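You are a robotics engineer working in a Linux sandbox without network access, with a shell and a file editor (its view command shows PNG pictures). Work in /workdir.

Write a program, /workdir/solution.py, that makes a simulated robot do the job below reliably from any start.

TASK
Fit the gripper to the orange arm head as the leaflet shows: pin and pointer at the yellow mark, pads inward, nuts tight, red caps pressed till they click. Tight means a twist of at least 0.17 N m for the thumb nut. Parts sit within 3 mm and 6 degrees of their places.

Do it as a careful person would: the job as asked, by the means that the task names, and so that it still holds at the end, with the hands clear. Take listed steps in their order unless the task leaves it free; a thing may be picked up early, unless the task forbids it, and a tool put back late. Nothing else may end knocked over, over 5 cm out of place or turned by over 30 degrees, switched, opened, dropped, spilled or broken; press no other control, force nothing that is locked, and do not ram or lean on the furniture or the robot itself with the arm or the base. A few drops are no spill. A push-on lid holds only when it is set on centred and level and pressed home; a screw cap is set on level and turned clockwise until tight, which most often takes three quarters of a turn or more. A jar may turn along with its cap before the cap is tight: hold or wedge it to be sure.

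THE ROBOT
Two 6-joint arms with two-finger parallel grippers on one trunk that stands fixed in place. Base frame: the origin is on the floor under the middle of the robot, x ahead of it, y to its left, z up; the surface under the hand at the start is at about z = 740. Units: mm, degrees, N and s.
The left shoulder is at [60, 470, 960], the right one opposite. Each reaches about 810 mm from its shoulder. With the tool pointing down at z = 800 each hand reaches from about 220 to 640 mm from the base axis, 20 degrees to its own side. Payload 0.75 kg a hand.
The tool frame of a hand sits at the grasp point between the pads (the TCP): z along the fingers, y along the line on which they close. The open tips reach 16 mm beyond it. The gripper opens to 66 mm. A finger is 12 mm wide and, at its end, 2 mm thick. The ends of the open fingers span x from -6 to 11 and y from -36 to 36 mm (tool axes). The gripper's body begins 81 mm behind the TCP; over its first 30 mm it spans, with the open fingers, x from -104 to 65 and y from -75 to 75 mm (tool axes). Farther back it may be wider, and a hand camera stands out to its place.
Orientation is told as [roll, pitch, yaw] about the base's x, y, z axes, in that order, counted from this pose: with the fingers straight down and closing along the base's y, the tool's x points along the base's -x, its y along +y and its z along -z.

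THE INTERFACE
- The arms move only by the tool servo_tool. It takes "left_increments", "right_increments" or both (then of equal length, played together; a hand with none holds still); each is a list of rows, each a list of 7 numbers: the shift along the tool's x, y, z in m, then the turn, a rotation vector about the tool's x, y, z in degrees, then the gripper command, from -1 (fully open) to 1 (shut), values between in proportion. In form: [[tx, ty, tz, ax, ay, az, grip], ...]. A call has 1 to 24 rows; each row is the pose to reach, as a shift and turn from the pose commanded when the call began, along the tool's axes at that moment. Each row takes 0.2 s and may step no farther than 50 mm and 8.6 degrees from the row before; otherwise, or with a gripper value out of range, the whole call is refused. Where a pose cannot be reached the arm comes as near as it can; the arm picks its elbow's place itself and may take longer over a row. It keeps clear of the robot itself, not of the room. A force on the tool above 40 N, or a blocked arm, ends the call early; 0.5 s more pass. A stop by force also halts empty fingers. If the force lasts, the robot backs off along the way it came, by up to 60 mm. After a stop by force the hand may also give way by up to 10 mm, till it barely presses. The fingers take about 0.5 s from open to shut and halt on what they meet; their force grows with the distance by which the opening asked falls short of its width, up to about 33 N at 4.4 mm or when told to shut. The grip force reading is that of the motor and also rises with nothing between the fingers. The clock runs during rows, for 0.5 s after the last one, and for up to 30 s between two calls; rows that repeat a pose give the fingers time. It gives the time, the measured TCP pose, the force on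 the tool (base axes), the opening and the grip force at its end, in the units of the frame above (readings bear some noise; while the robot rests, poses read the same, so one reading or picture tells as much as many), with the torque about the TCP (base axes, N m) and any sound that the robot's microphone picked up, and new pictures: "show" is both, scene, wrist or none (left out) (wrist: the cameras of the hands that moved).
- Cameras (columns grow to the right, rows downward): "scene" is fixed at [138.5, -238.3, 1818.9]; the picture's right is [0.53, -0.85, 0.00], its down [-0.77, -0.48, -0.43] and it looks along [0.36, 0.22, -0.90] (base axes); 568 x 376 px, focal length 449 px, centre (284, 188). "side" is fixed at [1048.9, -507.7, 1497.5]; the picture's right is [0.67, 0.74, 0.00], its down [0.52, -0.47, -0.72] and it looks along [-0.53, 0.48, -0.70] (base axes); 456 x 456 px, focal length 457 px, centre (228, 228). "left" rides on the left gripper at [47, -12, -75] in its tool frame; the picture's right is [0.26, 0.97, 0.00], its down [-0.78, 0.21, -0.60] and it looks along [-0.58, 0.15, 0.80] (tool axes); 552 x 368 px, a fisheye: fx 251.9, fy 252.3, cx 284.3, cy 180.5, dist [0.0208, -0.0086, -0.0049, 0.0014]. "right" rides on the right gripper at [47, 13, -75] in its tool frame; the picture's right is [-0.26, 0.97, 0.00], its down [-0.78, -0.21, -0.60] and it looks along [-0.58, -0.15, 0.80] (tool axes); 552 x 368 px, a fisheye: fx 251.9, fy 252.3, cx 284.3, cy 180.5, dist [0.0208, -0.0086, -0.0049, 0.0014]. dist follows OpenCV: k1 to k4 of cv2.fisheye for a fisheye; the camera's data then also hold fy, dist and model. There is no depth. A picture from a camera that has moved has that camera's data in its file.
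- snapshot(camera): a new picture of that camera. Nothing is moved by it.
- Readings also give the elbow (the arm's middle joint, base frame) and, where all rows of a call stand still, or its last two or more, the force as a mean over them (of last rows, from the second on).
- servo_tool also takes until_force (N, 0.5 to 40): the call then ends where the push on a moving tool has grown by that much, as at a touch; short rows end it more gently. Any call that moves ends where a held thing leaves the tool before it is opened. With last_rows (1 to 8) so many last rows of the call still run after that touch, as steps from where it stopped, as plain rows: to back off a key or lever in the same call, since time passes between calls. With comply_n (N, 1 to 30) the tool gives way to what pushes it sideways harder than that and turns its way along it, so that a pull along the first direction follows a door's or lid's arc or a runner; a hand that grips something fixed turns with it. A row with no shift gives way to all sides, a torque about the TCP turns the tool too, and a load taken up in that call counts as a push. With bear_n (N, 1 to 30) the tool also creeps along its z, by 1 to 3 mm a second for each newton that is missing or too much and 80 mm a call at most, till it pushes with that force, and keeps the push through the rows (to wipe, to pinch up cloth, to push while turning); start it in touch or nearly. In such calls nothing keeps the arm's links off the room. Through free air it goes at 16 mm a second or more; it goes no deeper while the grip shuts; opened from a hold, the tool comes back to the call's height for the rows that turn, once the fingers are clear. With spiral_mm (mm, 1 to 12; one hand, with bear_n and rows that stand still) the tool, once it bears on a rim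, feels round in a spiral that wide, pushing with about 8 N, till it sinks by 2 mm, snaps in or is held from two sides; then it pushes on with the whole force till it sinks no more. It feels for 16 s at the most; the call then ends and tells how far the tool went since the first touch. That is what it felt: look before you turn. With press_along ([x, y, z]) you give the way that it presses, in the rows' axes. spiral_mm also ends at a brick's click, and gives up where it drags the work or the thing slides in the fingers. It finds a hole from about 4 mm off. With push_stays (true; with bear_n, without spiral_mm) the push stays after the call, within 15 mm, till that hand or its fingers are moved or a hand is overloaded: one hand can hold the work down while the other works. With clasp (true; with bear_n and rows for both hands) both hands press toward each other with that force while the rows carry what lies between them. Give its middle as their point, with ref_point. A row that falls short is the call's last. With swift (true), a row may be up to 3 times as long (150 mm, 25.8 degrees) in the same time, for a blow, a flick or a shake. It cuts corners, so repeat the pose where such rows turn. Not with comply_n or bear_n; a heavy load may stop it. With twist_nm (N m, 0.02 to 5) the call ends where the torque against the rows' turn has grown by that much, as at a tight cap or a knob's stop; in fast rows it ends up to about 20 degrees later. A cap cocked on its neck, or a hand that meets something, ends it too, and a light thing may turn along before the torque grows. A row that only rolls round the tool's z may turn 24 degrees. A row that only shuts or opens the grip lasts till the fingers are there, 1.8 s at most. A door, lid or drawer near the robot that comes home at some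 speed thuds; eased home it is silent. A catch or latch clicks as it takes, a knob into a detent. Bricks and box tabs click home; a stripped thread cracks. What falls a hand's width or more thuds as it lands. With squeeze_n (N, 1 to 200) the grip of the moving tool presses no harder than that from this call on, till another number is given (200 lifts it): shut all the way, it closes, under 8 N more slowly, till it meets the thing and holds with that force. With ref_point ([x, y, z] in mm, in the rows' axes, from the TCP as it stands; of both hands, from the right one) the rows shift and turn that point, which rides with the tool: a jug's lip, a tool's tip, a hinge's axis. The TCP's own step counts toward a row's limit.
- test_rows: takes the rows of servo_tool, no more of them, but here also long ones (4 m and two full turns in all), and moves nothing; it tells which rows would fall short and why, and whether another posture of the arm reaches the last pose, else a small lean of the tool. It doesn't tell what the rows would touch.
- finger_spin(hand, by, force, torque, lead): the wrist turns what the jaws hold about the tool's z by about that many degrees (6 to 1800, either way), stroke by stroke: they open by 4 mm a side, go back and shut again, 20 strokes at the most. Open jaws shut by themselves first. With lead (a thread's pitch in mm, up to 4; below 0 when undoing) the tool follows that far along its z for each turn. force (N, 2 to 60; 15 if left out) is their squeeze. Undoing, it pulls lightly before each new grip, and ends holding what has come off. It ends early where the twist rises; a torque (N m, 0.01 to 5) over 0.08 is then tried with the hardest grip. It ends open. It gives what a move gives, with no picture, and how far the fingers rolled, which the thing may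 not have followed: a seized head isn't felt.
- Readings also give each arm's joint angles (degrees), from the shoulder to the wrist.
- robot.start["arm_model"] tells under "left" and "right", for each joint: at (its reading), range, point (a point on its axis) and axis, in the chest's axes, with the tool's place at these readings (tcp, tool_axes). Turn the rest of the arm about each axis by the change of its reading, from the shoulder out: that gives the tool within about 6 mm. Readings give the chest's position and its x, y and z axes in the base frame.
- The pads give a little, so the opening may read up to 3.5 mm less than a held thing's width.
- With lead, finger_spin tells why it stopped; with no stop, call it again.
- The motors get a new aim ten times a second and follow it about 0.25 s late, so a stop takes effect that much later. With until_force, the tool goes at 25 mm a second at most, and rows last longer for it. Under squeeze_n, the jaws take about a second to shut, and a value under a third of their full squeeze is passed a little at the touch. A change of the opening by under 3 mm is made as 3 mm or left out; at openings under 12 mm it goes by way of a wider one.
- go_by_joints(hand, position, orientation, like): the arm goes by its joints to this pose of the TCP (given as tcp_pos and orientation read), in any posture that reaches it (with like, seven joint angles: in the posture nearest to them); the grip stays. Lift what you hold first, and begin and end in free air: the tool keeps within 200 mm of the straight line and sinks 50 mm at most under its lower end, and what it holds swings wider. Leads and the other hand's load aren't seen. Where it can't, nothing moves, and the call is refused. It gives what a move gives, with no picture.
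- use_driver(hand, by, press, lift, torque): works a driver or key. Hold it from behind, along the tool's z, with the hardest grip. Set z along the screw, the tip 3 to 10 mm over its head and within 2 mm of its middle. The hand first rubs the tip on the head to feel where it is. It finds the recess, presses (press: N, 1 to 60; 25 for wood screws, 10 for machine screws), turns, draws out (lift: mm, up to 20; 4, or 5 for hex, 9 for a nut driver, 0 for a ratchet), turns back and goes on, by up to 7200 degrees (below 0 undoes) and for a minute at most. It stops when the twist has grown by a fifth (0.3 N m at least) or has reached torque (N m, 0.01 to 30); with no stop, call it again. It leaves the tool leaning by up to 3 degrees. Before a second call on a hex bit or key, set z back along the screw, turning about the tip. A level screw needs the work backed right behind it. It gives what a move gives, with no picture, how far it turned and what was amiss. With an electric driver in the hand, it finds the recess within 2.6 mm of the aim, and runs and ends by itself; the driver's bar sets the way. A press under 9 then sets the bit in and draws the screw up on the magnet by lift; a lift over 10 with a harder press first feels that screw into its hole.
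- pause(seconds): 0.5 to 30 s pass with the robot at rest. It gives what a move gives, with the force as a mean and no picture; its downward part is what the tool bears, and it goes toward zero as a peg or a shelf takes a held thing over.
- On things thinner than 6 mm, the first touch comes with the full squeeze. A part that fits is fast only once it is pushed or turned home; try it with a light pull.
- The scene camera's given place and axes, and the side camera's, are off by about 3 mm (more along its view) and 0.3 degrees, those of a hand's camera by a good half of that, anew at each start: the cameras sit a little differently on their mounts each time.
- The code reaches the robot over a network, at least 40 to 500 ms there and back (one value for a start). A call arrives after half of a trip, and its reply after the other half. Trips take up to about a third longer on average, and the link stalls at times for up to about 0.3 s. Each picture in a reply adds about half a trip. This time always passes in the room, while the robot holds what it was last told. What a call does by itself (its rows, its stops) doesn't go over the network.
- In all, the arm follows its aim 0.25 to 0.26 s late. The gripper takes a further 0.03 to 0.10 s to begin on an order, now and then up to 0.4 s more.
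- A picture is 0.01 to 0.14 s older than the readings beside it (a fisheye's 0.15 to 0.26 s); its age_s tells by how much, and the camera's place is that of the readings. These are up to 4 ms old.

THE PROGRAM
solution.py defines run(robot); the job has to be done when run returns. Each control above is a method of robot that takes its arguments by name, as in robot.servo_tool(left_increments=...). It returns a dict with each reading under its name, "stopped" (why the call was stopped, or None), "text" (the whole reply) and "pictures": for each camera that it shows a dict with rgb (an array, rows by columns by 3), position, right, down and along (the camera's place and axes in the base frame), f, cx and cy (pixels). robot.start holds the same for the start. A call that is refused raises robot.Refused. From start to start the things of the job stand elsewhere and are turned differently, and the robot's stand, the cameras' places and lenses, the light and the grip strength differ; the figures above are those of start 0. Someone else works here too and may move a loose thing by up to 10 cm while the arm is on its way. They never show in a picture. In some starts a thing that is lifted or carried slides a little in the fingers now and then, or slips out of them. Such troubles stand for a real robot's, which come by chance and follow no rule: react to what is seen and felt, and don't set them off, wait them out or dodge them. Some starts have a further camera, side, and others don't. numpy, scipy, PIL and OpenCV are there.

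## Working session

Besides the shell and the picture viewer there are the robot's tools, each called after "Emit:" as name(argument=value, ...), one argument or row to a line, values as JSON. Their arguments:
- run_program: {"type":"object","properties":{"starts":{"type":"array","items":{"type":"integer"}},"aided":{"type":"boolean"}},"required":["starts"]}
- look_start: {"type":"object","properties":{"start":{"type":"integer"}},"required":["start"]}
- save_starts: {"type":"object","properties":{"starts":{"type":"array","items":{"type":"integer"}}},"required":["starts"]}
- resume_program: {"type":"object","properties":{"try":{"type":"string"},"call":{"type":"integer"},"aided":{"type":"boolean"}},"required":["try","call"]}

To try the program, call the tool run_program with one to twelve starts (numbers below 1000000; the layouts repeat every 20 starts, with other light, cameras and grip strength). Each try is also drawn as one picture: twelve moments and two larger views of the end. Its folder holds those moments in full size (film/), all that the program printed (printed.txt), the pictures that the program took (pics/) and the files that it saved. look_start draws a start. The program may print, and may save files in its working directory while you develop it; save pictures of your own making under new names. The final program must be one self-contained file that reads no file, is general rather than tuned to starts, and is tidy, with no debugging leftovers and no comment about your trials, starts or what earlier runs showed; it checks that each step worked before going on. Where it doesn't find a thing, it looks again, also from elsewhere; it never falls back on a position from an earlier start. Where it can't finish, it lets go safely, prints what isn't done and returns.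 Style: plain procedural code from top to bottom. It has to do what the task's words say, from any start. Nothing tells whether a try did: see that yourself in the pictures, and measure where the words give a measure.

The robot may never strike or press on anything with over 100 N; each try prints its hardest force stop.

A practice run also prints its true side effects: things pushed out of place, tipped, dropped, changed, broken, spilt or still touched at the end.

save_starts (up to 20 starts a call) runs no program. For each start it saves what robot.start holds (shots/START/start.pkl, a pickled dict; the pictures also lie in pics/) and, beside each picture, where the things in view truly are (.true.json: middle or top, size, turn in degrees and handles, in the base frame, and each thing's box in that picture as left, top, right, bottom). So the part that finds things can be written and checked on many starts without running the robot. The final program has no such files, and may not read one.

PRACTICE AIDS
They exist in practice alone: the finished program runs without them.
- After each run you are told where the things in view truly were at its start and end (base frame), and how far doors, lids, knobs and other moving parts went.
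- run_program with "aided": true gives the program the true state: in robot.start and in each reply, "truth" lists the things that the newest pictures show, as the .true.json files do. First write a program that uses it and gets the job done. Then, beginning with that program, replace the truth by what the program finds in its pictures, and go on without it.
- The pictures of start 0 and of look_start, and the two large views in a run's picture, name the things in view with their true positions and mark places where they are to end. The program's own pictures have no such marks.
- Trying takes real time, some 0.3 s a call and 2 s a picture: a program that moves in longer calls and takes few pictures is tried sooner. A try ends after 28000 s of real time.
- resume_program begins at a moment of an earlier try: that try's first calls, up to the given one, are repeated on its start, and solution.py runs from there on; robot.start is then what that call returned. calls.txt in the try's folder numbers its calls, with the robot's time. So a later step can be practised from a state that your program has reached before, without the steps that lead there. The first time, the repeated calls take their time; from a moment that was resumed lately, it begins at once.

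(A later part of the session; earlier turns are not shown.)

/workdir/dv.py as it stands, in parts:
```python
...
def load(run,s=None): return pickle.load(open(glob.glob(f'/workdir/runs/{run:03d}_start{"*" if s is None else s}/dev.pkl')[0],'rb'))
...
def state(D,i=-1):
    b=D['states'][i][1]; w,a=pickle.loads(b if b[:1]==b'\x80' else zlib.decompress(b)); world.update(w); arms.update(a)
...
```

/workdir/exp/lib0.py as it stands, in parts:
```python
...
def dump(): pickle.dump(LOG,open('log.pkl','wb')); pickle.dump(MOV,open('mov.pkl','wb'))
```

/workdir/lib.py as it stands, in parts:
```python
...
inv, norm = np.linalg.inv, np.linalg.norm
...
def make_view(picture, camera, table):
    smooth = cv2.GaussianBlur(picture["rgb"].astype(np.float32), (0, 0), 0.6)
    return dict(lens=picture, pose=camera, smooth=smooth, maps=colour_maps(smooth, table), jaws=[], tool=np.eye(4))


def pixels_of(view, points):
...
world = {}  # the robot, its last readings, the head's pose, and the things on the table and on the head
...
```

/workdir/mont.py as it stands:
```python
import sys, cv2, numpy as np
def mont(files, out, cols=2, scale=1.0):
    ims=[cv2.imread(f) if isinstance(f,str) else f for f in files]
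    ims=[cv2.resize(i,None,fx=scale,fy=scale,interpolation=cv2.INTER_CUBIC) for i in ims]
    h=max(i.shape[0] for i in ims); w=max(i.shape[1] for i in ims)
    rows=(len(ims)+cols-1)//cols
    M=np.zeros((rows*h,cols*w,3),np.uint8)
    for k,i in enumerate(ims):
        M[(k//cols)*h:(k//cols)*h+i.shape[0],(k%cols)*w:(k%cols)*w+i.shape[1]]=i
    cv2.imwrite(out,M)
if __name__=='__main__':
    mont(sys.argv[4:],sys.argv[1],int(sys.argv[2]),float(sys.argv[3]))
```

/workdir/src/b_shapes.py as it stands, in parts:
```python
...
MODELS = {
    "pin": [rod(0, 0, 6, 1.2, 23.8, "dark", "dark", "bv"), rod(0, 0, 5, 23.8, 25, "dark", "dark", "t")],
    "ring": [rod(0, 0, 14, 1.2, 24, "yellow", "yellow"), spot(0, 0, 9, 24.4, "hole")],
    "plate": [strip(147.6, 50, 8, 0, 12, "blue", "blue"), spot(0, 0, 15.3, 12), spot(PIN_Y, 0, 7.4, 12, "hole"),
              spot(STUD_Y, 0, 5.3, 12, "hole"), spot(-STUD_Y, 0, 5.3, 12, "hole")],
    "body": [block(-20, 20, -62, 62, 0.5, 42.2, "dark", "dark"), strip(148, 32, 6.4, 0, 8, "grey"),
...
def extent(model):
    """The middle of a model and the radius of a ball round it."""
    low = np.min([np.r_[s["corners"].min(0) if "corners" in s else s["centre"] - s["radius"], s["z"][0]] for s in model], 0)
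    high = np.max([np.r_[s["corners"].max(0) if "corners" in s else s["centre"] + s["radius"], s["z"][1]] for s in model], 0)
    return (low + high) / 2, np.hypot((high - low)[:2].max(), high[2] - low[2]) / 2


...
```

View /workdir/view/a.png

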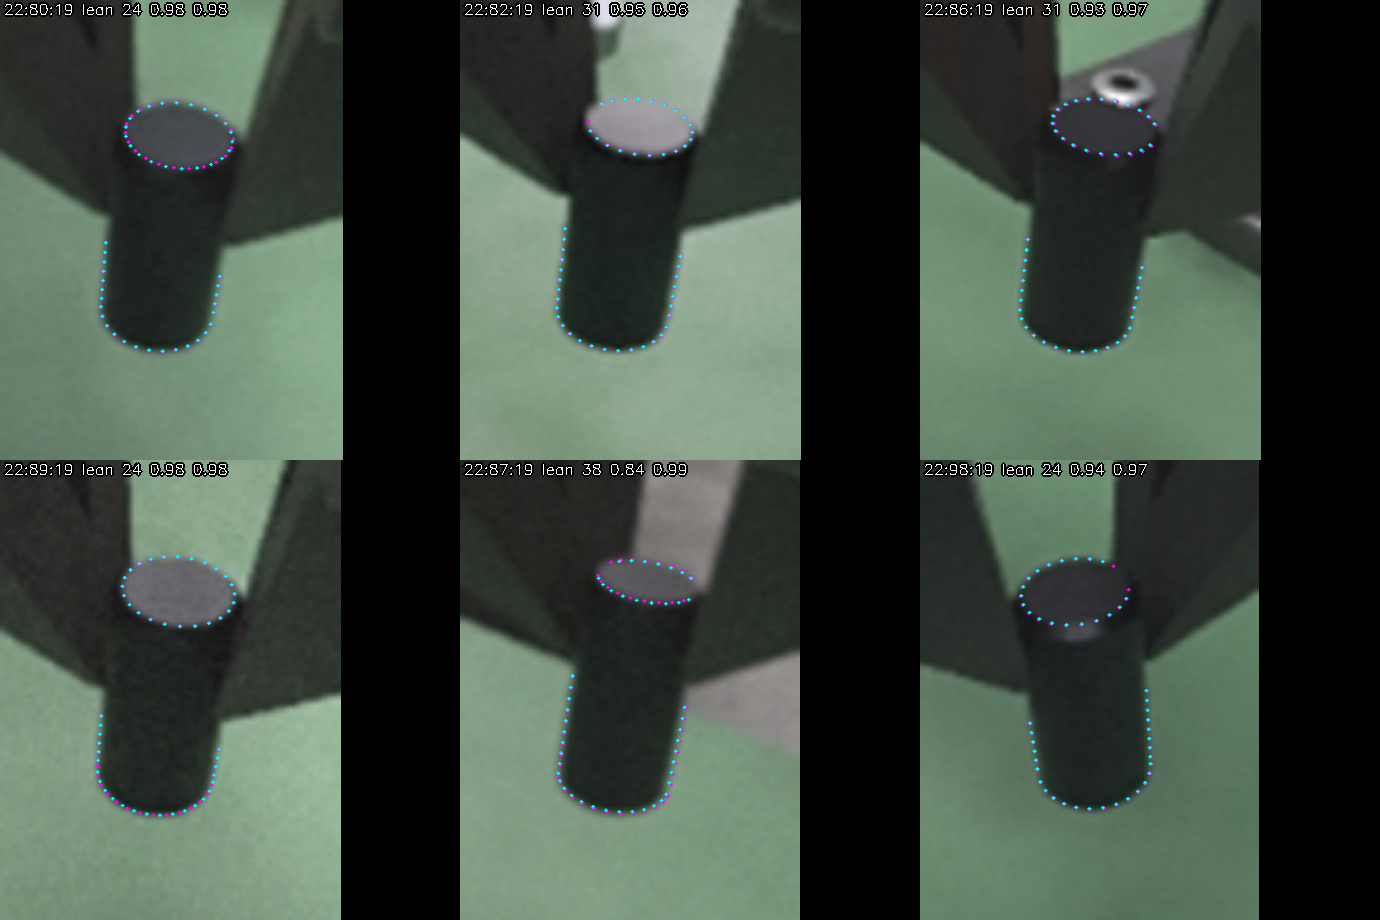

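Emit:
run_program(
  starts=[100,101,102,103,104,105,106,107,108,109,111,114],
  aided=true,
)

```text
start 100: the program ran to its end; ended at 651 s after 362 calls; force stops 0; side effects: none; picture: runs/023_start100/film.png
truly, at the start (base frame, mm): centring ring middle [383.0, 213.0, 752.0], turned -4.0 degrees; index pin middle [349.0, 81.0, 752.0], turned 15.0 degrees; adaptor plate middle [497.0, 274.0, 746.0], turned 117.0 degrees; gripper body middle [694.0, 285.0, 774.0], turned 88.0 degrees; thick washer middle [403.0, -392.0, 744.0], turned 147.0 degrees; gripper finger middle [316.0, -68.0, 767.0], turned 42.0 degrees; thick washer middle [476.0, -186.0, 744.0], turned 58.0 degrees; gripper finger middle [657.0, -334.0, 767.0], turned 176.0 degrees; thumb nut middle [532.0, -152.0, 752.0], turned 5.0 degrees; lock cap middle [569.0, -275.0, 748.0], turned 131.0 degrees; thumb nut middle [485.0, -257.0, 752.0], turned -85.0 degrees; lock cap middle [461.0, -388.0, 748.0], turned -167.0 degrees
truly, at the end (base frame, mm): centring ring middle [386.0, 186.0, 754.0], turned -64.0 degrees; index pin middle [377.0, 83.0, 752.0], turned -169.0 degrees; adaptor plate middle [464.0, 291.0, 746.0], turned 112.0 degrees; gripper body middle [694.0, 285.0, 774.0], turned 88.0 degrees; thick washer middle [403.0, -392.0, 744.0], turned 147.0 degrees; gripper finger middle [301.0, -103.0, 752.0], turned -93.0 degrees; thick washer middle [467.0, -218.0, 744.0], turned 59.0 degrees; gripper finger middle [327.0, 13.0, 767.0], turned -151.0 degrees; thumb nut middle [-15.0, 163.0, 60.0], turned -29.0 degrees; lock cap middle [511.0, -305.0, 748.0], turned 132.0 degrees; thumb nut middle [480.0, -285.0, 752.0], turned -84.0 degrees; lock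 cap middle [472.0, -363.0, 748.0], turned -159.0 degrees
FAILED body Trouble('no hand can take and fit the body')
calls 362 views 96 cpu 123 time 650.8 settle [0.77 0.85]

start 101: the program ran to its end; ended at 680 s after 422 calls; force stops 0; side effects: none; picture: runs/023_start101/film.png
truly, at the start (base frame, mm): centring ring middle [350.0, 70.0, 752.0], turned -65.0 degrees; index pin middle [349.0, 145.0, 752.0], turned 88.0 degrees; adaptor plate middle [464.0, 229.0, 746.0], turned 165.0 degrees; gripper body middle [656.0, 268.0, 774.0], turned 23.0 degrees; thick washer middle [341.0, -36.0, 744.0], turned -48.0 degrees; gripper finger middle [597.0, -291.0, 767.0], turned 18.0 degrees; thick washer middle [594.0, -227.0, 744.0], turned -67.0 degrees; gripper finger middle [317.0, -126.0, 767.0], turned -129.0 degrees; thumb nut middle [442.0, -161.0, 752.0], turned -10.0 degrees; lock cap middle [676.0, -173.0, 748.0], turned -147.0 degrees; thumb nut middle [533.0, -182.0, 752.0], turned -175.0 degrees; lock cap middle [426.0, -227.0, 748.0], turned -124.0 degrees
truly, at the end (base frame, mm): centring ring middle [349.0, 71.0, 752.0], turned -65.0 degrees; index pin middle [339.0, 187.0, 746.0], turned 39.0 degrees; adaptor plate middle [436.0, 231.0, 746.0], turned 165.0 degrees; gripper body middle [643.0, 245.0, 774.0], turned 25.0 degrees; thick washer middle [341.0, -36.0, 744.0], turned -48.0 degrees; gripper finger middle [502.0, -225.0, 752.0], turned -80.0 degrees; thick washer middle [593.0, -250.0, 744.0], turned -67.0 degrees; gripper finger middle [336.0, -69.0, 752.0], turned 176.0 degrees; thumb nut middle [446.0, -86.0, 762.0], turned -92.0 degrees; lock cap middle [589.0, -174.0, 748.0], turned -147.0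 degrees; thumb nut middle [506.0, -190.0, 752.0], turned -61.0 degrees; lock cap middle [394.0, -229.0, 748.0], turned -124.0 degrees
calls 422 views 105 cpu 130 time 680.2 settle [1.48 1.21]

start 102: the program ran to its end; ended at 683 s after 408 calls; force stops 0; side effects: head ring on the floor; picture: runs/023_start102/film.png
truly, at the start (base frame, mm): centring ring middle [377.0, 360.0, 752.0], turned -46.0 degrees; index pin middle [380.0, 186.0, 752.0], turned -113.0 degrees; adaptor plate middle [524.0, 230.0, 746.0], turned -147.0 degrees; gripper body middle [730.0, 330.0, 774.0], turned 173.0 degrees; thick washer middle [325.0, 80.0, 744.0], turned 124.0 degrees; gripper finger middle [645.0, -229.0, 767.0], turned -109.0 degrees; thick washer middle [303.0, -219.0, 744.0], turned 72.0 degrees; gripper finger middle [426.0, -150.0, 767.0], turned 129.0 degrees; thumb nut middle [550.0, -155.0, 752.0], turned -77.0 degrees; lock cap middle [479.0, -116.0, 748.0], turned 111.0 degrees; thumb nut middle [344.0, -354.0, 752.0], turned -54.0 degrees; lock cap middle [606.0, -154.0, 748.0], turned -136.0 degrees
truly, at the end (base frame, mm): adaptor plate middle [520.0, 257.0, 746.0], turned -145.0 degrees; gripper body middle [480.0, 467.0, 774.0], turned 64.0 degrees; thick washer middle [326.0, 95.0, 744.0], turned 125.0 degrees; gripper finger middle [699.0, -132.0, 767.0], turned -85.0 degrees; thick washer middle [303.0, -219.0, 744.0], turned 72.0 degrees; gripper finger middle [360.0, -146.0, 752.0], turned -86.0 degrees; thumb nut middle [339.0, 244.0, 752.0], turned 170.0 degrees; lock cap middle [483.0, -139.0, 748.0], turned 111.0 degrees; thumb nut middle [496.0, -182.0, 752.0], turned -91.0 degrees; lock cap middle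 [550.0, -128.0, 748.0], turned 102.0 degrees
calls 408 views 105 cpu 112 time 682.8 settle [1.03 0.89]

start 103: the program ran to its end; ended at 696 s after 414 calls; force stops 0; side effects: none; picture: runs/023_start103/film.png
truly, at the start (base frame, mm): centring ring middle [367.0, -91.0, 752.0], turned -111.0 degrees; index pin middle [278.0, 244.0, 752.0], turned 72.0 degrees; adaptor plate middle [366.0, 294.0, 746.0], turned 100.0 degrees; gripper body middle [555.0, 299.0, 774.0], turned 53.0 degrees; thick washer middle [289.0, 78.0, 744.0], turned 173.0 degrees; gripper finger middle [465.0, -229.0, 767.0], turned 150.0 degrees; thick washer middle [245.0, -17.0, 744.0], turned -164.0 degrees; gripper finger middle [578.0, -79.0, 767.0], turned 133.0 degrees; thumb nut middle [455.0, -90.0, 752.0], turned -89.0 degrees; lock cap middle [596.0, -151.0, 748.0], turned -133.0 degrees; thumb nut middle [329.0, -236.0, 752.0], turned -110.0 degrees; lock cap middle [533.0, -277.0, 748.0], turned 77.0 degrees
truly, at the end (base frame, mm): centring ring middle [341.0, -67.0, 752.0], turned -111.0 degrees; index pin middle [230.0, 309.0, 746.0], turned -19.0 degrees; adaptor plate middle [347.0, 282.0, 746.0], turned 99.0 degrees; gripper body middle [527.0, 337.0, 765.0], turned 18.0 degrees; thick washer middle [312.0, 35.0, 744.0], turned 175.0 degrees; gripper finger middle [444.0, -240.0, 752.0], turned -65.0 degrees; thick washer middle [245.0, -17.0, 744.0], turned -164.0 degrees; gripper finger middle [560.0, -101.0, 767.0], turned 133.0 degrees; thumb nut middle [481.0, -58.0, 752.0], turned 49.0 degrees; lock cap middle [482.0, -83.0, 748.0], turned -137.0 degrees; thumb nut middle [311.0, -317.0, 752.0], turned 74.0 degrees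; lock cap middle [483.0, -286.0, 749.0], turned 102.0 degrees
calls 414 views 105 cpu 105 time 695.9 settle [1.3  0.97]

start 104: the program ran to its end; ended at 692 s after 413 calls; force stops 0; side effects: none; picture: runs/023_start104/film.png
truly, at the start (base frame, mm): centring ring middle [453.0, 259.0, 752.0], turned 70.0 degrees; index pin middle [411.0, 215.0, 752.0], turned 142.0 degrees; adaptor plate middle [412.0, 416.0, 746.0], turned 1.0 degrees; gripper body middle [627.0, 242.0, 774.0], turned 86.0 degrees; thick washer middle [288.0, 137.0, 744.0], turned -47.0 degrees; gripper finger middle [631.0, -359.0, 767.0], turned 101.0 degrees; thick washer middle [346.0, -79.0, 744.0], turned 104.0 degrees; gripper finger middle [482.0, -236.0, 767.0], turned -176.0 degrees; thumb nut middle [555.0, -124.0, 752.0], turned -34.0 degrees; lock cap middle [622.0, -163.0, 748.0], turned -42.0 degrees; thumb nut middle [600.0, -211.0, 752.0], turned -39.0 degrees; lock cap middle [509.0, -301.0, 748.0], turned 121.0 degrees
truly, at the end (base frame, mm): centring ring middle [451.0, 283.0, 752.0], turned 70.0 degrees; index pin middle [490.0, -6.0, 846.0], turned 29.0 degrees; adaptor plate middle [363.0, 227.0, 746.0], turned -120.0 degrees; gripper body middle [600.0, 256.0, 774.0], turned 86.0 degrees; thick washer middle [288.0, 137.0, 744.0], turned -47.0 degrees; gripper finger middle [569.0, -273.0, 767.0], turned 96.0 degrees; thick washer middle [450.0, -36.0, 844.0], turned 126.0 degrees; gripper finger middle [479.0, -227.0, 760.0], turned 170.0 degrees; thumb nut middle [587.0, -112.0, 752.0], turned 64.0 degrees; lock cap middle [588.0, -181.0, 748.0], turned -86.0 degrees; thumb nut middle [637.0, -201.0, 752.0], turned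 -52.0 degrees; lock cap middle [548.0, -317.0, 749.0], turned 74.0 degrees
calls 413 views 105 cpu 127 time 691.5 settle [1.3  0.84]

start 105: the program ran to its end; ended at 571 s after 353 calls; force stops 0; side effects: head nut0 on the floor; picture: runs/023_start105/film.png
truly, at the start (base frame, mm): centring ring middle [315.0, 367.0, 752.0], turned 114.0 degrees; index pin middle [257.0, 107.0, 752.0], turned 90.0 degrees; adaptor plate middle [485.0, 360.0, 746.0], turned -78.0 degrees; gripper body middle [696.0, 226.0, 774.0], turned 107.0 degrees; thick washer middle [295.0, -47.0, 744.0], turned -173.0 degrees; gripper finger middle [413.0, -146.0, 767.0], turned -11.0 degrees; thick washer middle [342.0, -161.0, 744.0], turned -170.0 degrees; gripper finger middle [281.0, -107.0, 767.0], turned 148.0 degrees; thumb nut middle [292.0, 52.0, 752.0], turned 19.0 degrees; lock cap middle [493.0, -87.0, 748.0], turned -23.0 degrees; thumb nut middle [383.0, -234.0, 752.0], turned -101.0 degrees; lock cap middle [482.0, -149.0, 748.0], turned 173.0 degrees; leaflet middle [722.0, -199.0, 873.0], turned -104.0 degrees
truly, at the end (base frame, mm): centring ring middle [312.0, 416.0, 754.0], turned -176.0 degrees; index pin middle [283.0, 130.0, 746.0], turned 99.0 degrees; adaptor plate middle [488.0, 352.0, 746.0], turned -86.0 degrees; gripper body middle [696.0, 226.0, 774.0], turned 107.0 degrees; thick washer middle [317.0, -65.0, 744.0], turned -172.0 degrees; gripper finger middle [391.0, -156.0, 767.0], turned 2.0 degrees; thick washer middle [342.0, -161.0, 744.0], turned -170.0 degrees; gripper finger middle [277.0, -109.0, 767.0], turned 135.0 degrees; thumb nut middle [879.0, 813.0, 12.0], turned 177.0 degrees; lock cap middle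 [467.0, -138.0, 749.0], turned 104.0 degrees; thumb nut middle [359.0, -234.0, 752.0], turned -101.0 degrees; lock cap middle [482.0, -151.0, 748.0], turned 176.0 degrees; leaflet middle [722.0, -199.0, 873.0], turned -104.0 degrees
FAILED body Trouble('the fingers did not get down to the body')
calls 353 views 90 cpu 120 time 571.0 settle [1.17 0.96]

start 106: the program ran to its end; ended at 811 s after 388 calls; force stops 0; side effects: head finger1 was dropped, not set down; head plate was dropped, not set down; head nut0 was dropped, not set down; picture: runs/023_start106/film.png
truly, at the start (base frame, mm): centring ring middle [307.0, -6.0, 752.0], turned 117.0 degrees; index pin middle [335.0, 66.0, 752.0], turned 174.0 degrees; adaptor plate middle [454.0, 277.0, 746.0], turned 98.0 degrees; gripper body middle [640.0, 255.0, 774.0], turned 21.0 degrees; thick washer middle [682.0, -214.0, 744.0], turned 24.0 degrees; gripper finger middle [580.0, -145.0, 767.0], turned 49.0 degrees; thick washer middle [532.0, -239.0, 744.0], turned 128.0 degrees; gripper finger middle [327.0, -333.0, 767.0], turned 72.0 degrees; thumb nut middle [454.0, -136.0, 752.0], turned -119.0 degrees; lock cap middle [501.0, -144.0, 748.0], turned 8.0 degrees; thumb nut middle [344.0, -107.0, 752.0], turned 113.0 degrees; lock cap middle [680.0, -152.0, 748.0], turned 88.0 degrees
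truly, at the end (base frame, mm): centring ring middle [275.0, -15.0, 754.0], turned 102.0 degrees; index pin middle [468.0, 4.0, 846.0], turned 45.0 degrees; adaptor plate middle [317.0, 248.0, 746.0], turned 150.0 degrees; gripper body middle [607.0, 311.0, 774.0], turned -64.0 degrees; thick washer middle [682.0, -214.0, 744.0], turned 24.0 degrees; gripper finger middle [576.0, -185.0, 752.0], turned -91.0 degrees; thick washer middle [529.0, -240.0, 744.0], turned 120.0 degrees; gripper finger middle [331.0, -51.0, 767.0], turned 133.0 degrees; thumb nut middle [475.0, -140.0, 752.0], turned 180.0 degrees; lock cap middle [502.0, -144.0, 748.0], turned 9.0 degrees; thumb nut middle [337.0, -98.0, 752.0], turned 111.0 degrees; lock cap middle [708.0, -234.0, 748.0], turned -93.0 degrees
FAILED cap Trouble('the fingers did not get down to the cap')
calls 388 views 99 cpu 135 time 810.5 settle [0.84 0.82]

start 107: the program ran to its end; ended at 733 s after 390 calls; force stops 0; side effects: none; picture: runs/023_start107/film.png
truly, at the start (base frame, mm): centring ring middle [329.0, 116.0, 752.0], turned -101.0 degrees; index pin middle [329.0, 251.0, 752.0], turned -56.0 degrees; adaptor plate middle [420.0, 207.0, 746.0], turned -86.0 degrees; gripper body middle [571.0, 252.0, 774.0], turned -63.0 degrees; thick washer middle [570.0, -177.0, 744.0], turned 66.0 degrees; gripper finger middle [348.0, -307.0, 767.0], turned -2.0 degrees; thick washer middle [389.0, -395.0, 744.0], turned -7.0 degrees; gripper finger middle [407.0, -178.0, 767.0], turned -100.0 degrees; thumb nut middle [472.0, -226.0, 752.0], turned 55.0 degrees; lock cap middle [519.0, -213.0, 748.0], turned -10.0 degrees; thumb nut middle [473.0, -447.0, 752.0], turned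 -179.0 degrees; lock cap middle [573.0, -345.0, 748.0], turned -166.0 degrees
truly, at the end (base frame, mm): centring ring middle [330.0, 119.0, 752.0], turned -106.0 degrees; index pin middle [379.0, 231.0, 746.0], turned 102.0 degrees; adaptor plate middle [430.0, 235.0, 746.0], turned -56.0 degrees; gripper body middle [572.0, 253.0, 774.0], turned -63.0 degrees; thick washer middle [567.0, -202.0, 744.0], turned 65.0 degrees; gripper finger middle [380.0, -291.0, 767.0], turned -1.0 degrees; thick washer middle [389.0, -395.0, 744.0], turned -7.0 degrees; gripper finger middle [335.0, -74.0, 749.0], turned -149.0 degrees; thumb nut middle [470.0, -228.0, 752.0], turned 55.0 degrees; lock cap middle [478.0, -78.0, 848.0], turned -11.0 degrees; thumb nut middle [505.0, -464.0, 752.0], turned -178.0 degrees; lock cap middle [605.0, -342.0, 748.0], turned -166.0 degrees
FAILED ring Trouble('the ring is not between the fingers')
calls 390 views 100 cpu 114 time 732.3 settle [1.12 0.8 ]

start 108: the program ran to its end; ended at 672 s after 407 calls; force stops 0; side effects: head finger0 on the floor; picture: runs/023_start108/film.png
truly, at the start (base frame, mm): centring ring middle [350.0, 133.0, 752.0], turned -173.0 degrees; index pin middle [443.0, 319.0, 752.0], turned 132.0 degrees; adaptor plate middle [402.0, 214.0, 746.0], turned -11.0 degrees; gripper body middle [639.0, 214.0, 774.0], turned -150.0 degrees; thick washer middle [298.0, -166.0, 744.0], turned -85.0 degrees; gripper finger middle [311.0, -19.0, 767.0], turned -58.0 degrees; thick washer middle [647.0, -293.0, 744.0], turned 33.0 degrees; gripper finger middle [425.0, -298.0, 767.0], turned 86.0 degrees; thumb nut middle [530.0, -196.0, 752.0], turned 142.0 degrees; lock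 cap middle [505.0, -149.0, 748.0], turned 79.0 degrees; thumb nut middle [426.0, -151.0, 752.0], turned -36.0 degrees; lock cap middle [591.0, -220.0, 748.0], turned -56.0 degrees
truly, at the end (base frame, mm): centring ring middle [338.0, 78.0, 754.0], turned 160.0 degrees; index pin middle [503.0, 38.0, 852.0], turned 57.0 degrees; adaptor plate middle [402.0, 215.0, 746.0], turned -10.0 degrees; gripper body middle [477.0, 15.0, 907.0], turned -92.0 degrees; thick washer middle [298.0, -166.0, 744.0], turned -85.0 degrees; gripper finger middle [415.0, 409.0, 12.0], turned 93.0 degrees; thick washer middle [639.0, -271.0, 744.0], turned 35.0 degrees; gripper finger middle [422.0, -297.0, 767.0], turned 86.0 degrees; thumb nut middle [495.0, -238.0, 752.0], turned -171.0 degrees; lock cap middle [480.0, -137.0, 748.0], turned 79.0 degrees; thumb nut middle [404.0, -139.0, 752.0], turned -36.0 degrees; lock cap middle [485.0, -22.0, 848.0], turned -19.0 degrees
calls 407 views 104 cpu 116 time 671.6 settle [1.12 1.09]

start 109: the program ran to its end; ended at 663 s after 384 calls; force stops 0; side effects: head nut0 was dropped, not set down; head ring was dropped, not set down; head finger1 was dropped, not set down; picture: runs/023_start109/film.png
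truly, at the start (base frame, mm): centring ring middle [362.0, 353.0, 752.0], turned -158.0 degrees; index pin middle [325.0, 113.0, 752.0], turned 87.0 degrees; adaptor plate middle [413.0, 224.0, 746.0], turned 161.0 degrees; gripper body middle [621.0, 264.0, 774.0], turned -29.0 degrees; thick washer middle [537.0, -358.0, 744.0], turned 107.0 degrees; gripper finger middle [557.0, -154.0, 767.0], turned -159.0 degrees; thick washer middle [367.0, -351.0, 744.0], turned -50.0 degrees; gripper finger middle [651.0, -194.0, 767.0], turned 139.0 degrees; thumb nut middle [351.0, -77.0, 752.0], turned -93.0 degrees; lock cap middle [625.0, -139.0, 748.0], turned -90.0 degrees; thumb nut middle [411.0, -212.0, 752.0], turned -117.0 degrees; lock cap middle [611.0, -303.0, 748.0], turned -108.0 degrees
truly, at the end (base frame, mm): centring ring middle [436.0, 199.0, 764.0], turned 145.0 degrees; index pin middle [329.0, 149.0, 746.0], turned 146.0 degrees; adaptor plate middle [413.0, 227.0, 746.0], turned 163.0 degrees; gripper body middle [563.0, 273.0, 774.0], turned -25.0 degrees; thick washer middle [533.0, -120.0, 744.0], turned 162.0 degrees; gripper finger middle [502.0, -164.0, 760.0], turned -148.0 degrees; thick washer middle [367.0, -351.0, 744.0], turned -50.0 degrees; gripper finger middle [676.0, -160.0, 760.0], turned 147.0 degrees; thumb nut middle [348.0, -72.0, 752.0], turned -93.0 degrees; lock cap middle [506.0, -127.0, 750.0], turned -139.0 degrees; thumb nut middle [358.0, -226.0, 752.0], turned -112.0 degrees; lock cap middle [573.0, -290.0, 749.0], turned -83.0 degrees
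FAILED nut Trouble('the nut is not where it was seen')
calls 384 views 99 cpu 126 time 662.8 settle [1.1  0.97]

start 111: the program ran to its end; ended at 686 s after 378 calls; force stops 0; side effects: head pin on the floor; picture: runs/023_start111/film.png
truly, at the start (base frame, mm): centring ring middle [539.0, 251.0, 752.0], turned 67.0 degrees; index pin middle [337.0, 78.0, 752.0], turned -14.0 degrees; adaptor plate middle [385.0, 462.0, 746.0], turned 91.0 degrees; gripper body middle [516.0, 355.0, 774.0], turned -180.0 degrees; thick washer middle [370.0, -205.0, 744.0], turned 151.0 degrees; gripper finger middle [365.0, -112.0, 767.0], turned -74.0 degrees; thick washer middle [425.0, -153.0, 744.0], turned -131.0 degrees; gripper finger middle [652.0, -49.0, 767.0], turned -80.0 degrees; thumb nut middle [440.0, -75.0, 752.0], turned -93.0 degrees; lock cap middle [613.0, -111.0, 748.0], turned -9.0 degrees; thumb nut middle [419.0, -294.0, 752.0], turned 71.0 degrees; lock cap middle [475.0, -204.0, 748.0], turned 36.0 degrees
truly, at the end (base frame, mm): centring ring middle [516.0, 178.0, 852.0], turned 95.0 degrees; adaptor plate middle [435.0, 390.0, 794.0], turned 43.0 degrees; gripper body middle [436.0, 343.0, 774.0], turned -178.0 degrees; thick washer middle [370.0, -205.0, 744.0], turned 151.0 degrees; gripper finger middle [361.0, -83.0, 767.0], turned -75.0 degrees; thick washer middle [418.0, -180.0, 744.0], turned -131.0 degrees; gripper finger middle [637.0, -94.0, 752.0], turned 38.0 degrees; thumb nut middle [424.0, -50.0, 752.0], turned -146.0 degrees; lock cap middle [579.0, -154.0, 748.0], turned -5.0 degrees; thumb nut middle [366.0, -233.0, 752.0], turned 52.0 degrees; lock cap middle [442.0, -221.0, 748.0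], turned 37.0 degrees
FAILED body ValueError('min() iterable argument is empty')
calls 378 views 97 cpu 112 time 685.8 settle [1.23 1.11]

start 114: the program ran to its end; ended at 737 s after 392 calls; force stops 0; side effects: head ring on the floor; head nut1 was dropped, not set down; head plate was dropped, not set down; head ring was dropped, not set down; picture: runs/023_start114/film.png
truly, at the start (base frame, mm): centring ring middle [349.0, 347.0, 752.0], turned -86.0 degrees; index pin middle [381.0, 226.0, 752.0], turned -139.0 degrees; adaptor plate middle [464.0, 332.0, 746.0], turned -92.0 degrees; gripper body middle [640.0, 406.0, 774.0], turned -61.0 degrees; thick washer middle [626.0, -108.0, 744.0], turned -159.0 degrees; gripper finger middle [348.0, -247.0, 767.0], turned 123.0 degrees; thick washer middle [537.0, -234.0, 744.0], turned 24.0 degrees; gripper finger middle [481.0, -118.0, 767.0], turned 128.0 degrees; thumb nut middle [440.0, -50.0, 752.0], turned -155.0 degrees; lock cap middle [548.0, -119.0, 748.0], turned 174.0 degrees; thumb nut middle [350.0, -138.0, 752.0], turned 111.0 degrees; lock cap middle [572.0, -79.0, 748.0], turned -140.0 degrees
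truly, at the end (base frame, mm): centring ring middle [832.0, -9.0, 14.0], turned -126.0 degrees; index pin middle [372.0, 235.0, 746.0], turned -136.0 degrees; adaptor plate middle [504.0, 256.0, 746.0], turned -94.0 degrees; gripper body middle [636.0, 412.0, 774.0], turned -64.0 degrees; thick washer middle [555.0, -38.0, 754.0], turned -153.0 degrees; gripper finger middle [375.0, -155.0, 767.0], turned 154.0 degrees; thick washer middle [537.0, -234.0, 744.0], turned 24.0 degrees; gripper finger middle [434.0, -98.0, 767.0], turned 123.0 degrees; thumb nut middle [451.0, -57.0, 752.0], turned -162.0 degrees; lock cap middle [507.0, -145.0, 748.0], turned -16.0 degrees; thumb nut middle [312.0, -78.0, 752.0], turned -46.0 degrees; lock cap middle [563.0, -87.0, 748.0], turned -139.0 degrees
calls 392 views 104 cpu 116 time 736.0 settle [0.64 0.79]
```

```bash
cd /workdir && grep -h DROP runs/023_*/log.txt | awk '{$1="";print}' | sort -k2,2 -k3,3 -s | cut -c1-140
```

```text
 DROP body A lean 31 <465.3 404.9 847.1 y81.6 t20.6> -> ([480.0, 467.0, 774.0], 64.0, 0, [740.0, 809.0])
 DROP body A lean 8 <473.3 105.4 923.3 y-62.0 t2.3> -> ([527.0, 337.0, 765.0], 18.0, 144, [691.0, 840.0])
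 DROP body A lean -24 <591.3 323.1 800.4 y-69.3 t20.2> -> ([607.0, 311.0, 774.0], -64.0, 0, [740.0, 809.0])
 DROP body A lean 44 <569.5 261.1 811.5 y-63.2 t0.5> -> ([572.0, 253.0, 774.0], -63.0, 0, [740.0, 809.0])
 DROP body A lean 31 <486.6 22.6 892.0 y-89.8 t0.0> -> ([477.0, 15.0, 907.0], -92.0, 19, [851.0, 963.0])
 DROP body A lean 16 <637.4 413.2 895.1 y-61.4 t0.4> -> ([636.0, 412.0, 774.0], -64.0, 0, [740.0, 809.0])
 DROP body B lean -24 <619.6 210.8 780.1 y23.4 t0.7> -> ([643.0, 245.0, 774.0], 25.0, 0, [740.0, 809.0])
 DROP body B lean 16 <585.0 255.5 780.9 y85.4 t0.8> -> ([600.0, 256.0, 774.0], 86.0, 0, [740.0, 809.0])
 DROP body B lean 31 <564.2 275.1 789.0 y-28.6 t0.9> -> ([563.0, 273.0, 774.0], -25.0, 0, [740.0, 809.0])
 DROP cap A lean 24 <478.6 -342.3 837.0 y-48.3 t1.8> -> ([472.0, -363.0, 748.0], -159.0, 0, [740.0, 757.0])
 DROP cap A lean 31 <625.2 -107.4 832.2 y34.2 t0.3> -> ([589.0, -174.0, 748.0], -147.0, 0, [740.0, 757.0])
 DROP cap A lean 38 <560.3 -29.8 884.4 y54.9 t4.9> -> ([550.0, -128.0, 748.0], 102.0, 180, [740.0, 757.0])
 DROP cap A lean 44 <530.7 -267.6 767.6 y118.1 t3.0> -> ([483.0, -286.0, 749.0], 102.0, 90, [737.0, 761.0])
 DROP cap A lean 31 <533.1 -58.0 883.8 y60.4 t1.5> -> ([482.0, -83.0, 748.0], -137.0, 0, [740.0, 757.0])
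 DROP cap A lean 38 <624.0 -172.5 792.9 y-15.2 t0.1> -> ([588.0, -181.0, 748.0], -86.0, 180, [740.0, 757.0])
 DROP cap A lean 44 <491.1 2.5 882.7 y77.2 t8.0> -> ([467.0, -138.0, 749.0], 104.0, 90, [736.0, 762.0])
 DROP cap A lean 38 <590.1 -28.8 888.7 y45.8 t0.9> -> ([708.0, -234.0, 748.0], -93.0, 0, [740.0, 757.0])
 DROP cap A lean 16 <459.8 -46.3 930.7 y45.2 t0.1> -> ([478.0, -78.0, 848.0], -11.0, 0, [840.0, 857.0])
 DROP cap A lean 24 <459.5 6.7 929.7 y41.5 t0.2> -> ([485.0, -22.0, 848.0], -19.0, 0, [840.0, 857.0])
 DROP cap A lean 31 <522.5 -25.5 907.3 y34.1 t0.3> -> ([506.0, -127.0, 750.0], -139.0, 134, [735.0, 765.0])
 DROP cap A lean 38 <569.2 -79.0 885.3 y75.2 t0.5> -> ([563.0, -87.0, 748.0], -139.0, 0, [740.0, 757.0])
 DROP cap B lean 38 <514.3 -301.0 773.3 y105.3 t1.2> -> ([511.0, -305.0, 748.0], 132.0, 0, [740.0, 757.0])
 DROP cap B lean 38 <359.9 -227.3 776.6 y150.4 t1.3> -> ([394.0, -229.0, 748.0], -124.0, 0, [740.0, 757.0])
 DROP cap B lean 24 <506.4 -164.8 780.0 y75.3 t0.4> -> ([483.0, -139.0, 748.0], 111.0, 0, [740.0, 757.0])
 DROP cap B lean 24 <556.2 -336.5 771.5 y75.5 t0.3> -> ([548.0, -317.0, 749.0], 74.0, 90, [736.0, 762.0])
 DROP cap B lean 31 <631.4 -345.6 770.2 y-45.0 t0.6> -> ([605.0, -342.0, 748.0], -166.0, 0, [740.0, 757.0])
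 DROP cap B lean 38 <453.3 -116.7 779.4 y120.1 t0.2> -> ([480.0, -137.0, 748.0], 79.0, 0, [740.0, 757.0])
 DROP cap B lean 38 <567.4 -268.4 771.0 y90.2 t0.1> -> ([573.0, -290.0, 749.0], -83.0, 90, [737.0, 761.0])
 DROP cap B lean 0 <422.2 -235.9 776.8 y30.0 t0.2> -> ([442.0, -221.0, 748.0], 37.0, 0, [740.0, 757.0])
 DROP cap B lean 44 <553.3 -172.5 767.5 y-15.2 t0.4> -> ([579.0, -154.0, 748.0], -5.0, 0, [740.0, 757.0])
 DROP cap B lean 50 <542.7 -174.8 774.2 y104.9 t0.4> -> ([507.0, -145.0, 748.0], -16.0, 180, [740.0, 757.0])
 DROP finger A lean 16 <330.0 0.0 814.5 y-150.0 t0.0> -> ([327.0, 13.0, 767.0], -151.0, 0, [740.0, 795.0])
 DROP finger A lean 44 <566.6 -185.7 876.2 y40.3 t2.0> -> ([502.0, -225.0, 752.0], -80.0, 90, [740.0, 764.0])
 DROP finger A lean 50 <547.1 6.2 923.1 y-91.2 t0.1> -> ([699.0, -132.0, 767.0], -85.0, 0, [740.0, 795.0])
 DROP finger A lean 16 <539.2 -252.5 821.1 y96.0 t1.7> -> ([569.0, -273.0, 767.0], 96.0, 0, [740.0, 795.0])
 DROP finger A lean 24 <268.3 -113.1 848.2 y136.3 t0.1> -> ([277.0, -109.0, 767.0], 135.0, 0, [740.0, 795.0])
 DROP finger A lean 50 <406.1 -126.7 902.0 y-154.1 t56.8> -> ([331.0, -51.0, 767.0], 133.0, 0, [740.0, 795.0])
 DROP finger A lean 31 <439.0 -94.9 902.3 y122.6 t22.8> -> ([335.0, -74.0, 749.0], -149.0, 122, [717.0, 780.0])
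 DROP finger A lean 38 <451.6 -1.4 896.4 y-78.3 t3.4> -> ([415.0, 409.0, 12.0], 93.0, 90, [0.0, 24.0])
 DROP finger A lean 38 <413.6 -294.3 828.3 y86.9 t0.3> -> ([422.0, -297.0, 767.0], 86.0, 0, [740.0, 795.0])
 DROP finger A lean 44 <647.8 -196.6 931.0 y140.0 t0.4> -> ([676.0, -160.0, 760.0], 147.0, 81, [736.0, 784.0])
 DROP finger A lean 0 <366.7 -166.8 792.3 y151.7 t0.2> -> ([375.0, -155.0, 767.0], 154.0, 0, [740.0, 795.0])
 DROP finger A lean 8 <391.1 -86.1 789.2 y121.4 t0.1> -> ([434.0, -98.0, 767.0], 123.0, 0, [740.0, 795.0])
 DROP finger B lean 50 <354.8 -95.3 772.7 y42.5 t0.2> -> ([301.0, -103.0, 752.0], -93.0, 90, [740.0, 764.0])
 DROP finger B lean 38 <378.0 -131.1 772.8 y-130.5 t0.4> -> ([336.0, -69.0, 752.0], 176.0, 90, [740.0, 764.0])
 DROP finger B lean 38 <366.6 -182.8 780.4 y128.2 t0.3> -> ([360.0, -146.0, 752.0], -86.0, 90, [740.0, 764.0])
 DROP finger B lean 50 <487.1 -292.0 780.9 y148.7 t0.3> -> ([444.0, -240.0, 752.0], -65.0, 90, [740.0, 764.0])
 DROP finger B lean 31 <542.7 -137.8 773.2 y132.4 t0.3> -> ([560.0, -101.0, 767.0], 133.0, 0, [740.0, 795.0])
 DROP finger B lean 50 <450.1 -296.9 780.1 y-176.7 t0.7> -> ([479.0, -227.0, 760.0], 170.0, 81, [736.0, 784.0])
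 DROP finger B lean 38 <363.9 -163.4 768.0 y-12.1 t0.1> -> ([391.0, -156.0, 767.0], 2.0, 0, [740.0, 795.0])
 DROP finger B lean 38 <632.2 -141.3 775.2 y48.9 t0.3> -> ([576.0, -185.0, 752.0], -91.0, 90, [740.0, 764.0])
 DROP finger B lean -36 <398.9 -268.4 774.5 y-0.5 t0.2> -> ([380.0, -291.0, 767.0], -1.0, 0, [740.0, 795.0])
 DROP finger B lean 8 <533.7 -209.5 772.7 y-159.1 t0.4> -> ([502.0, -164.0, 760.0], -148.0, 81, [736.0, 784.0])
 DROP finger B lean 24 <372.0 -54.9 781.9 y-74.6 t0.6> -> ([361.0, -83.0, 767.0], -75.0, 0, [740.0, 795.0])
 DROP finger B lean 44 <602.2 -52.1 774.6 y-82.0 t0.2> -> ([637.0, -94.0, 752.0], 38.0, 90, [740.0, 764.0])
 DROP nut A lean 16 <487.5 -42.6 891.9 y59.8 t0.0> -> ([-15.0, 163.0, 61.0], -30.0, 107, [41.0, 81.0])
 DROP nut A lean 16 <526.0 -186.0 818.3 y29.9 t0.7> -> ([510.0, -196.0, 752.0], 122.0, 90, [736.0, 769.0])
 DROP nut A lean 44 <465.6 -71.7 917.8 y120.0 t11.3> -> ([446.0, -86.0, 762.0], -92.0, 90, [745.0, 779.0])
 DROP nut A lean 24 <490.2 -39.1 891.7 y59.8 t0.0> -> ([339.0, 244.0, 752.0], 170.0, 180, [740.0, 764.0])
 DROP nut A lean 44 <493.8 -143.2 916.0 y107.2 t19.5> -> ([496.0, -182.0, 752.0], -91.0, 0, [740.0, 764.0])
 DROP nut A lean 24 <455.5 -96.5 914.2 y0.1 t0.5> -> ([481.0, -58.0, 752.0], 49.0, 180, [740.0, 764.0])
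 DROP nut A lean 16 <554.4 -132.2 876.8 y45.0 t0.2> -> ([587.0, -112.0, 752.0], 64.0, 180, [740.0, 764.0])
 DROP nut A lean 16 <436.9 13.4 905.0 y-30.0 t0.0> -> ([614.0, 825.0, 12.0], -2.0, 90, [-5.0, 29.0])
 DROP nut A lean 24 <480.8 -82.5 915.6 y72.1 t1.6> -> ([479.0, -140.0, 752.0], 180.0, 90, [735.0, 770.0])
 DROP nut A lean 24 <343.8 -108.8 835.7 y-75.3 t0.2> -> ([337.0, -98.0, 752.0], 111.0, 0, [740.0, 764.0])
 DROP nut A lean 8 <472.8 -224.8 796.6 y30.4 t0.1> -> ([470.0, -228.0, 752.0], 55.0, 0, [740.0, 764.0])
 DROP nut A lean 16 <354.5 -75.6 890.8 y-60.1 t0.1> -> ([348.0, -72.0, 752.0], -93.0, 0, [740.0, 764.0])
 DROP nut A lean 31 <438.6 -77.9 847.5 y-45.3 t0.8> -> ([424.0, -50.0, 752.0], -146.0, 90, [735.0, 769.0])
 DROP nut A lean 0 <422.6 -236.2 821.7 y36.3 t0.3> -> ([366.0, -233.0, 752.0], 52.0, 180, [740.0, 764.0])
 DROP nut A lean 31 <347.9 -134.8 901.6 y-60.2 t0.3> -> ([312.0, -78.0, 752.0], -46.0, 180, [740.0, 764.0])
 DROP nut B lean 44 <480.4 -319.3 779.2 y-89.8 t0.3> -> ([480.0, -285.0, 752.0], -84.0, 0, [740.0, 764.0])
 DROP nut B lean 0 <326.5 -297.2 775.7 y44.9 t0.7> -> ([311.0, -317.0, 752.0], 74.0, 180, [740.0, 764.0])
 DROP nut B lean 44 <597.0 -278.3 766.6 y-45.3 t0.1> -> ([637.0, -201.0, 752.0], -52.0, 180, [740.0, 764.0])
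 DROP nut B lean 0 <324.9 -230.4 773.5 y30.0 t0.1> -> ([359.0, -234.0, 752.0], -101.0, 0, [740.0, 764.0])
 DROP nut B lean 38 <522.4 -475.0 770.1 y120.1 t0.4> -> ([505.0, -464.0, 752.0], -178.0, 0, [740.0, 764.0])
 DROP nut B lean 24 <477.7 -162.2 773.6 y75.0 t0.1> -> ([495.0, -238.0, 752.0], -171.0, 180, [740.0, 764.0])
 DROP nut B lean 44 <373.8 -118.5 775.7 y150.4 t0.4> -> ([404.0, -139.0, 752.0], -36.0, 0, [740.0, 764.0])
 DROP nut B lean -36 <438.2 -48.1 765.1 y-179.9 t0.1> -> ([451.0, -57.0, 752.0], -162.0, 0, [740.0, 764.0])
 DROP pin A lean 24 <357.7 73.9 886.8 y-101.8 t1.0> -> ([377.0, 83.0, 752.0], -169.0, 180, [740.0, 765.0])
 DROP pin A lean 24 <487.1 7.3 920.9 y-52.0 t2.2> -> ([496.0, 23.0, 839.0], 14.0, 37, [824.0, 854.0])
 DROP pin A lean 8 <329.9 190.5 869.4 y-120.0 t1.0> -> ([230.0, 309.0, 746.0], -19.0, 90, [738.0, 755.0])
 DROP pin A lean 31 <492.0 -20.9 854.6 y-45.7 t0.0> -> ([490.0, -6.0, 846.0], 29.0, 89, [837.0, 854.0])
 DROP pin A lean 31 <491.6 -16.5 866.4 y-45.2 t0.0> -> ([468.0, 4.0, 846.0], 45.0, 90, [838.0, 854.0])
 DROP pin A lean 24 <493.0 18.7 920.7 y-35.4 t1.9> -> ([503.0, 38.0, 852.0], 57.0, 0, [840.0, 865.0])
 DROP pin A lean 8 <443.6 67.4 921.6 y-60.3 t0.1> -> ([-524.0, -355.0, 6.0], -53.0, 90, [-2.0, 14.0])
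 DROP pin A lean 16 <379.3 226.8 846.1 y30.1 t0.1> -> ([372.0, 235.0, 746.0], -136.0, 90, [740.0, 752.0])
 DROP pin B lean 31 <346.9 201.2 782.7 y44.8 t0.3> -> ([339.0, 187.0, 746.0], 39.0, 90, [738.0, 755.0])
 DROP pin B lean 8 <283.5 159.2 775.4 y-105.0 t0.2> -> ([283.0, 130.0, 746.0], 99.0, 90, [739.0, 753.0])
 DROP pin B lean 38 <383.8 250.6 774.4 y-165.2 t0.3> -> ([381.0, 227.0, 746.0], 103.0, 90, [738.0, 755.0])
 DROP pin B lean 31 <327.8 172.3 772.9 y-150.2 t0.3> -> ([329.0, 149.0, 746.0], 146.0, 90, [738.0, 754.0])
 DROP plate A lean 0 <370.0 220.0 760.0 y-120.0 t0.0> -> ([363.0, 227.0, 746.0], -120.0, 0, [740.0, 752.0])
 DROP plate A lean 0 <491.1 322.5 920.8 y-79.8 t0.1> -> ([488.0, 352.0, 746.0], -86.0, 0, [740.0, 752.0])
 DROP plate A lean 44 <466.9 99.5 958.7 y-44.1 t39.0> -> ([317.0, 248.0, 746.0], 150.0, 180, [740.0, 752.0])
 DROP plate A lean -12 <429.6 245.4 847.7 y-54.6 t4.1> -> ([430.0, 235.0, 746.0], -56.0, 0, [740.0, 752.0])
 DROP plate A lean 16 <397.5 216.6 821.8 y-10.4 t0.2> -> ([402.0, 215.0, 746.0], -10.0, 0, [740.0, 752.0])
 DROP plate A lean 8 <415.0 226.8 790.0 y160.8 t0.4> -> ([413.0, 227.0, 746.0], 163.0, 0, [740.0, 752.0])
 DROP plate A lean 8 <451.6 376.1 930.7 y40.7 t4.6> -> ([435.0, 390.0, 794.0], 43.0, 6, [784.0, 804.0])
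 DROP plate A lean 16 <502.1 230.4 923.9 y-91.5 t0.5> -> ([504.0, 256.0, 746.0], -94.0, 0, [740.0, 752.0])
 DROP plate B lean -24 <446.6 302.1 782.1 y116.8 t0.4> -> ([464.0, 291.0, 746.0], 112.0, 0, [740.0, 752.0])
 DROP plate B lean -24 <403.9 229.5 772.7 y164.7 t0.3> -> ([436.0, 231.0, 746.0], 165.0, 0, [740.0, 752.0])
 DROP plate B lean -24 <522.3 290.2 774.5 y-147.2 t1.3> -> ([520.0, 257.0, 746.0], -145.0, 0, [740.0, 752.0])
 DROP plate B lean 8 <323.9 262.3 782.1 y98.9 t0.6> -> ([347.0, 282.0, 746.0], 99.0, 0, [740.0, 752.0])
 DROP ring A lean 24 <348.0 66.8 834.5 y-105.2 t0.2> -> ([349.0, 71.0, 752.0], -65.0, 0, [740.0, 765.0])
 DROP ring A lean -36 <498.1 128.9 902.1 y-124.9 t9.2> -> ([359.0, 147.0, 754.0], 24.0, 90, [738.0, 770.0])
 DROP ring A lean 31 <308.8 -8.1 847.5 y120.0 t0.2> -> ([275.0, -15.0, 754.0], 102.0, 90, [737.0, 771.0])
 DROP ring A lean 24 <447.5 186.5 921.0 y15.8 t10.6> -> ([434.0, 193.0, 764.0], 143.0, 0, [752.0, 777.0])
 DROP ring A lean 8 <510.1 155.5 916.8 y-59.2 t1.1> -> ([516.0, 178.0, 852.0], 95.0, 0, [840.0, 865.0])
 DROP ring A lean 16 <349.3 347.5 919.0 y-120.0 t0.4> -> ([832.0, -9.0, 14.0], -126.0, 90, [-6.0, 34.0])
 DROP ring B lean 24 <430.1 179.9 777.7 y-104.9 t0.4> -> ([386.0, 186.0, 754.0], -64.0, 90, [735.0, 773.0])
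 DROP ring B lean 24 <318.5 -60.4 767.4 y-44.9 t0.7> -> ([341.0, -67.0, 752.0], -111.0, 0, [740.0, 765.0])
 DROP ring B lean 24 <459.5 311.8 779.2 y29.9 t0.0> -> ([451.0, 283.0, 752.0], 70.0, 0, [740.0, 765.0])
 DROP ring B lean 0 <312.1 428.0 780.2 y-15.0 t0.1> -> ([312.0, 416.0, 754.0], -176.0, 90, [736.0, 772.0])
 DROP ring B lean 31 <344.2 76.0 779.0 y60.0 t0.7> -> ([338.0, 78.0, 754.0], 160.0, 90, [735.0, 773.0])
 DROP washer A lean 16 <326.0 80.8 902.5 y60.2 t0.3> -> ([326.0, 95.0, 744.0], 125.0, 0, [740.0, 749.0])
 DROP washer A lean 16 <466.2 -46.4 919.2 y38.5 t0.7> -> ([450.0, -36.0, 844.0], 126.0, 0, [840.0, 849.0])
 DROP washer A lean 16 <533.4 -240.6 860.7 y45.0 t0.2> -> ([529.0, -240.0, 744.0], 120.0, 0, [740.0, 749.0])
 DROP washer A lean 16 <627.4 -246.2 916.5 y19.7 t0.2> -> ([639.0, -271.0, 744.0], 35.0, 0, [740.0, 749.0])
 DROP washer A lean 16 <520.7 -91.3 920.4 y31.4 t0.8> -> ([533.0, -120.0, 744.0], 162.0, 0, [740.0, 749.0])
 DROP washer A lean 31 <525.6 -15.0 916.4 y41.0 t0.1> -> ([555.0, -38.0, 754.0], -153.0, 0, [750.0, 759.0])
 DROP washer B lean 16 <469.6 -245.9 770.6 y75.2 t0.5> -> ([467.0, -218.0, 744.0], 59.0, 0, [740.0, 749.0])
 DROP washer B lean 16 <589.4 -286.3 775.2 y30.1 t0.4> -> ([593.0, -250.0, 744.0], -67.0, 0, [740.0, 749.0])
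 DROP washer B lean 16 <320.3 25.1 774.5 y-0.1 t0.2> -> ([312.0, 35.0, 744.0], 175.0, 0, [740.0, 749.0])
 DROP washer B lean 16 <338.5 -71.9 774.5 y-60.0 t0.1> -> ([317.0, -65.0, 744.0], -172.0, 0, [740.0, 749.0])
 DROP washer B lean 8 <596.3 -226.7 778.5 y14.9 t0.5> -> ([567.0, -202.0, 744.0], 65.0, 0, [740.0, 749.0])
 DROP washer B lean 38 <421.6 -215.7 775.6 y150.2 t0.3> -> ([418.0, -180.0, 744.0], -131.0, 0, [740.0, 749.0])
```

```bash
cd /workdir && cat > q2.py <<'EOF'
from dv import *
rows=[]
for f in sorted(glob.glob('runs/023_*/dev.pkl')):
    D=pickle.load(open(f,'rb')); state(D); s=f.split('start')[1].split('/')[0]
    for d in D['drops']:
        t=d['truth']
        if not t or t['centre'][2]<700: continue
        vs=[]
        for i in d['ids']:
            v=D['views'][i]; vs.append({k:x for k,x in v.items()})
        rows.append(dict(d,start=s,views=vs,walls=world['walls'],table=world['table']))
pickle.dump(rows,open('drops.pkl','wb'))
ims=[]
for d in sorted(rows,key=lambda d:(d['kind'],d['truth']['tilt'])):
    t=d['truth']
    if t['tilt']<10 and t['centre'][2]-t['size'][2]/2<742: continue
    v=d['views'][-1]
    if v['cam']=='scene': v=d['views'][-2]
    w=make_view(v['lens'],v['pose'],v['green']); w.update(v); c=np.array([t['centre']],float); u=pixels_of(w,c)[0]; r=int((extent(MODELS[d['kind']])[1]*1.3+10)*252/norm(c-v['pose'][:3,3]))
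    im=np.clip(v['lens']['rgb']*(np.array([117,150,122])/v['green']),0,255).astype(np.uint8)[...,::-1]
    im=cv2.resize(cv2.getRectSubPix(np.ascontiguousarray(im),(2*r,2*r),tuple(map(float,u))),(165,165),interpolation=cv2.INTER_CUBIC)[::-1,::-1].copy()
    cv2.putText(im,'%s %s t%d'%(d['start'],d['kind'],t['tilt']),(2,12),0,.42,(255,255,255),1); ims.append(im)
ims+=[ims[0]*0]*(-len(ims)%9)
cv2.imwrite('view/a.png',np.vstack([np.hstack(ims[i:i+9]) for i in range(0,len(ims),9)]))
EOF
python q2.py
```

```text
(no output)
```

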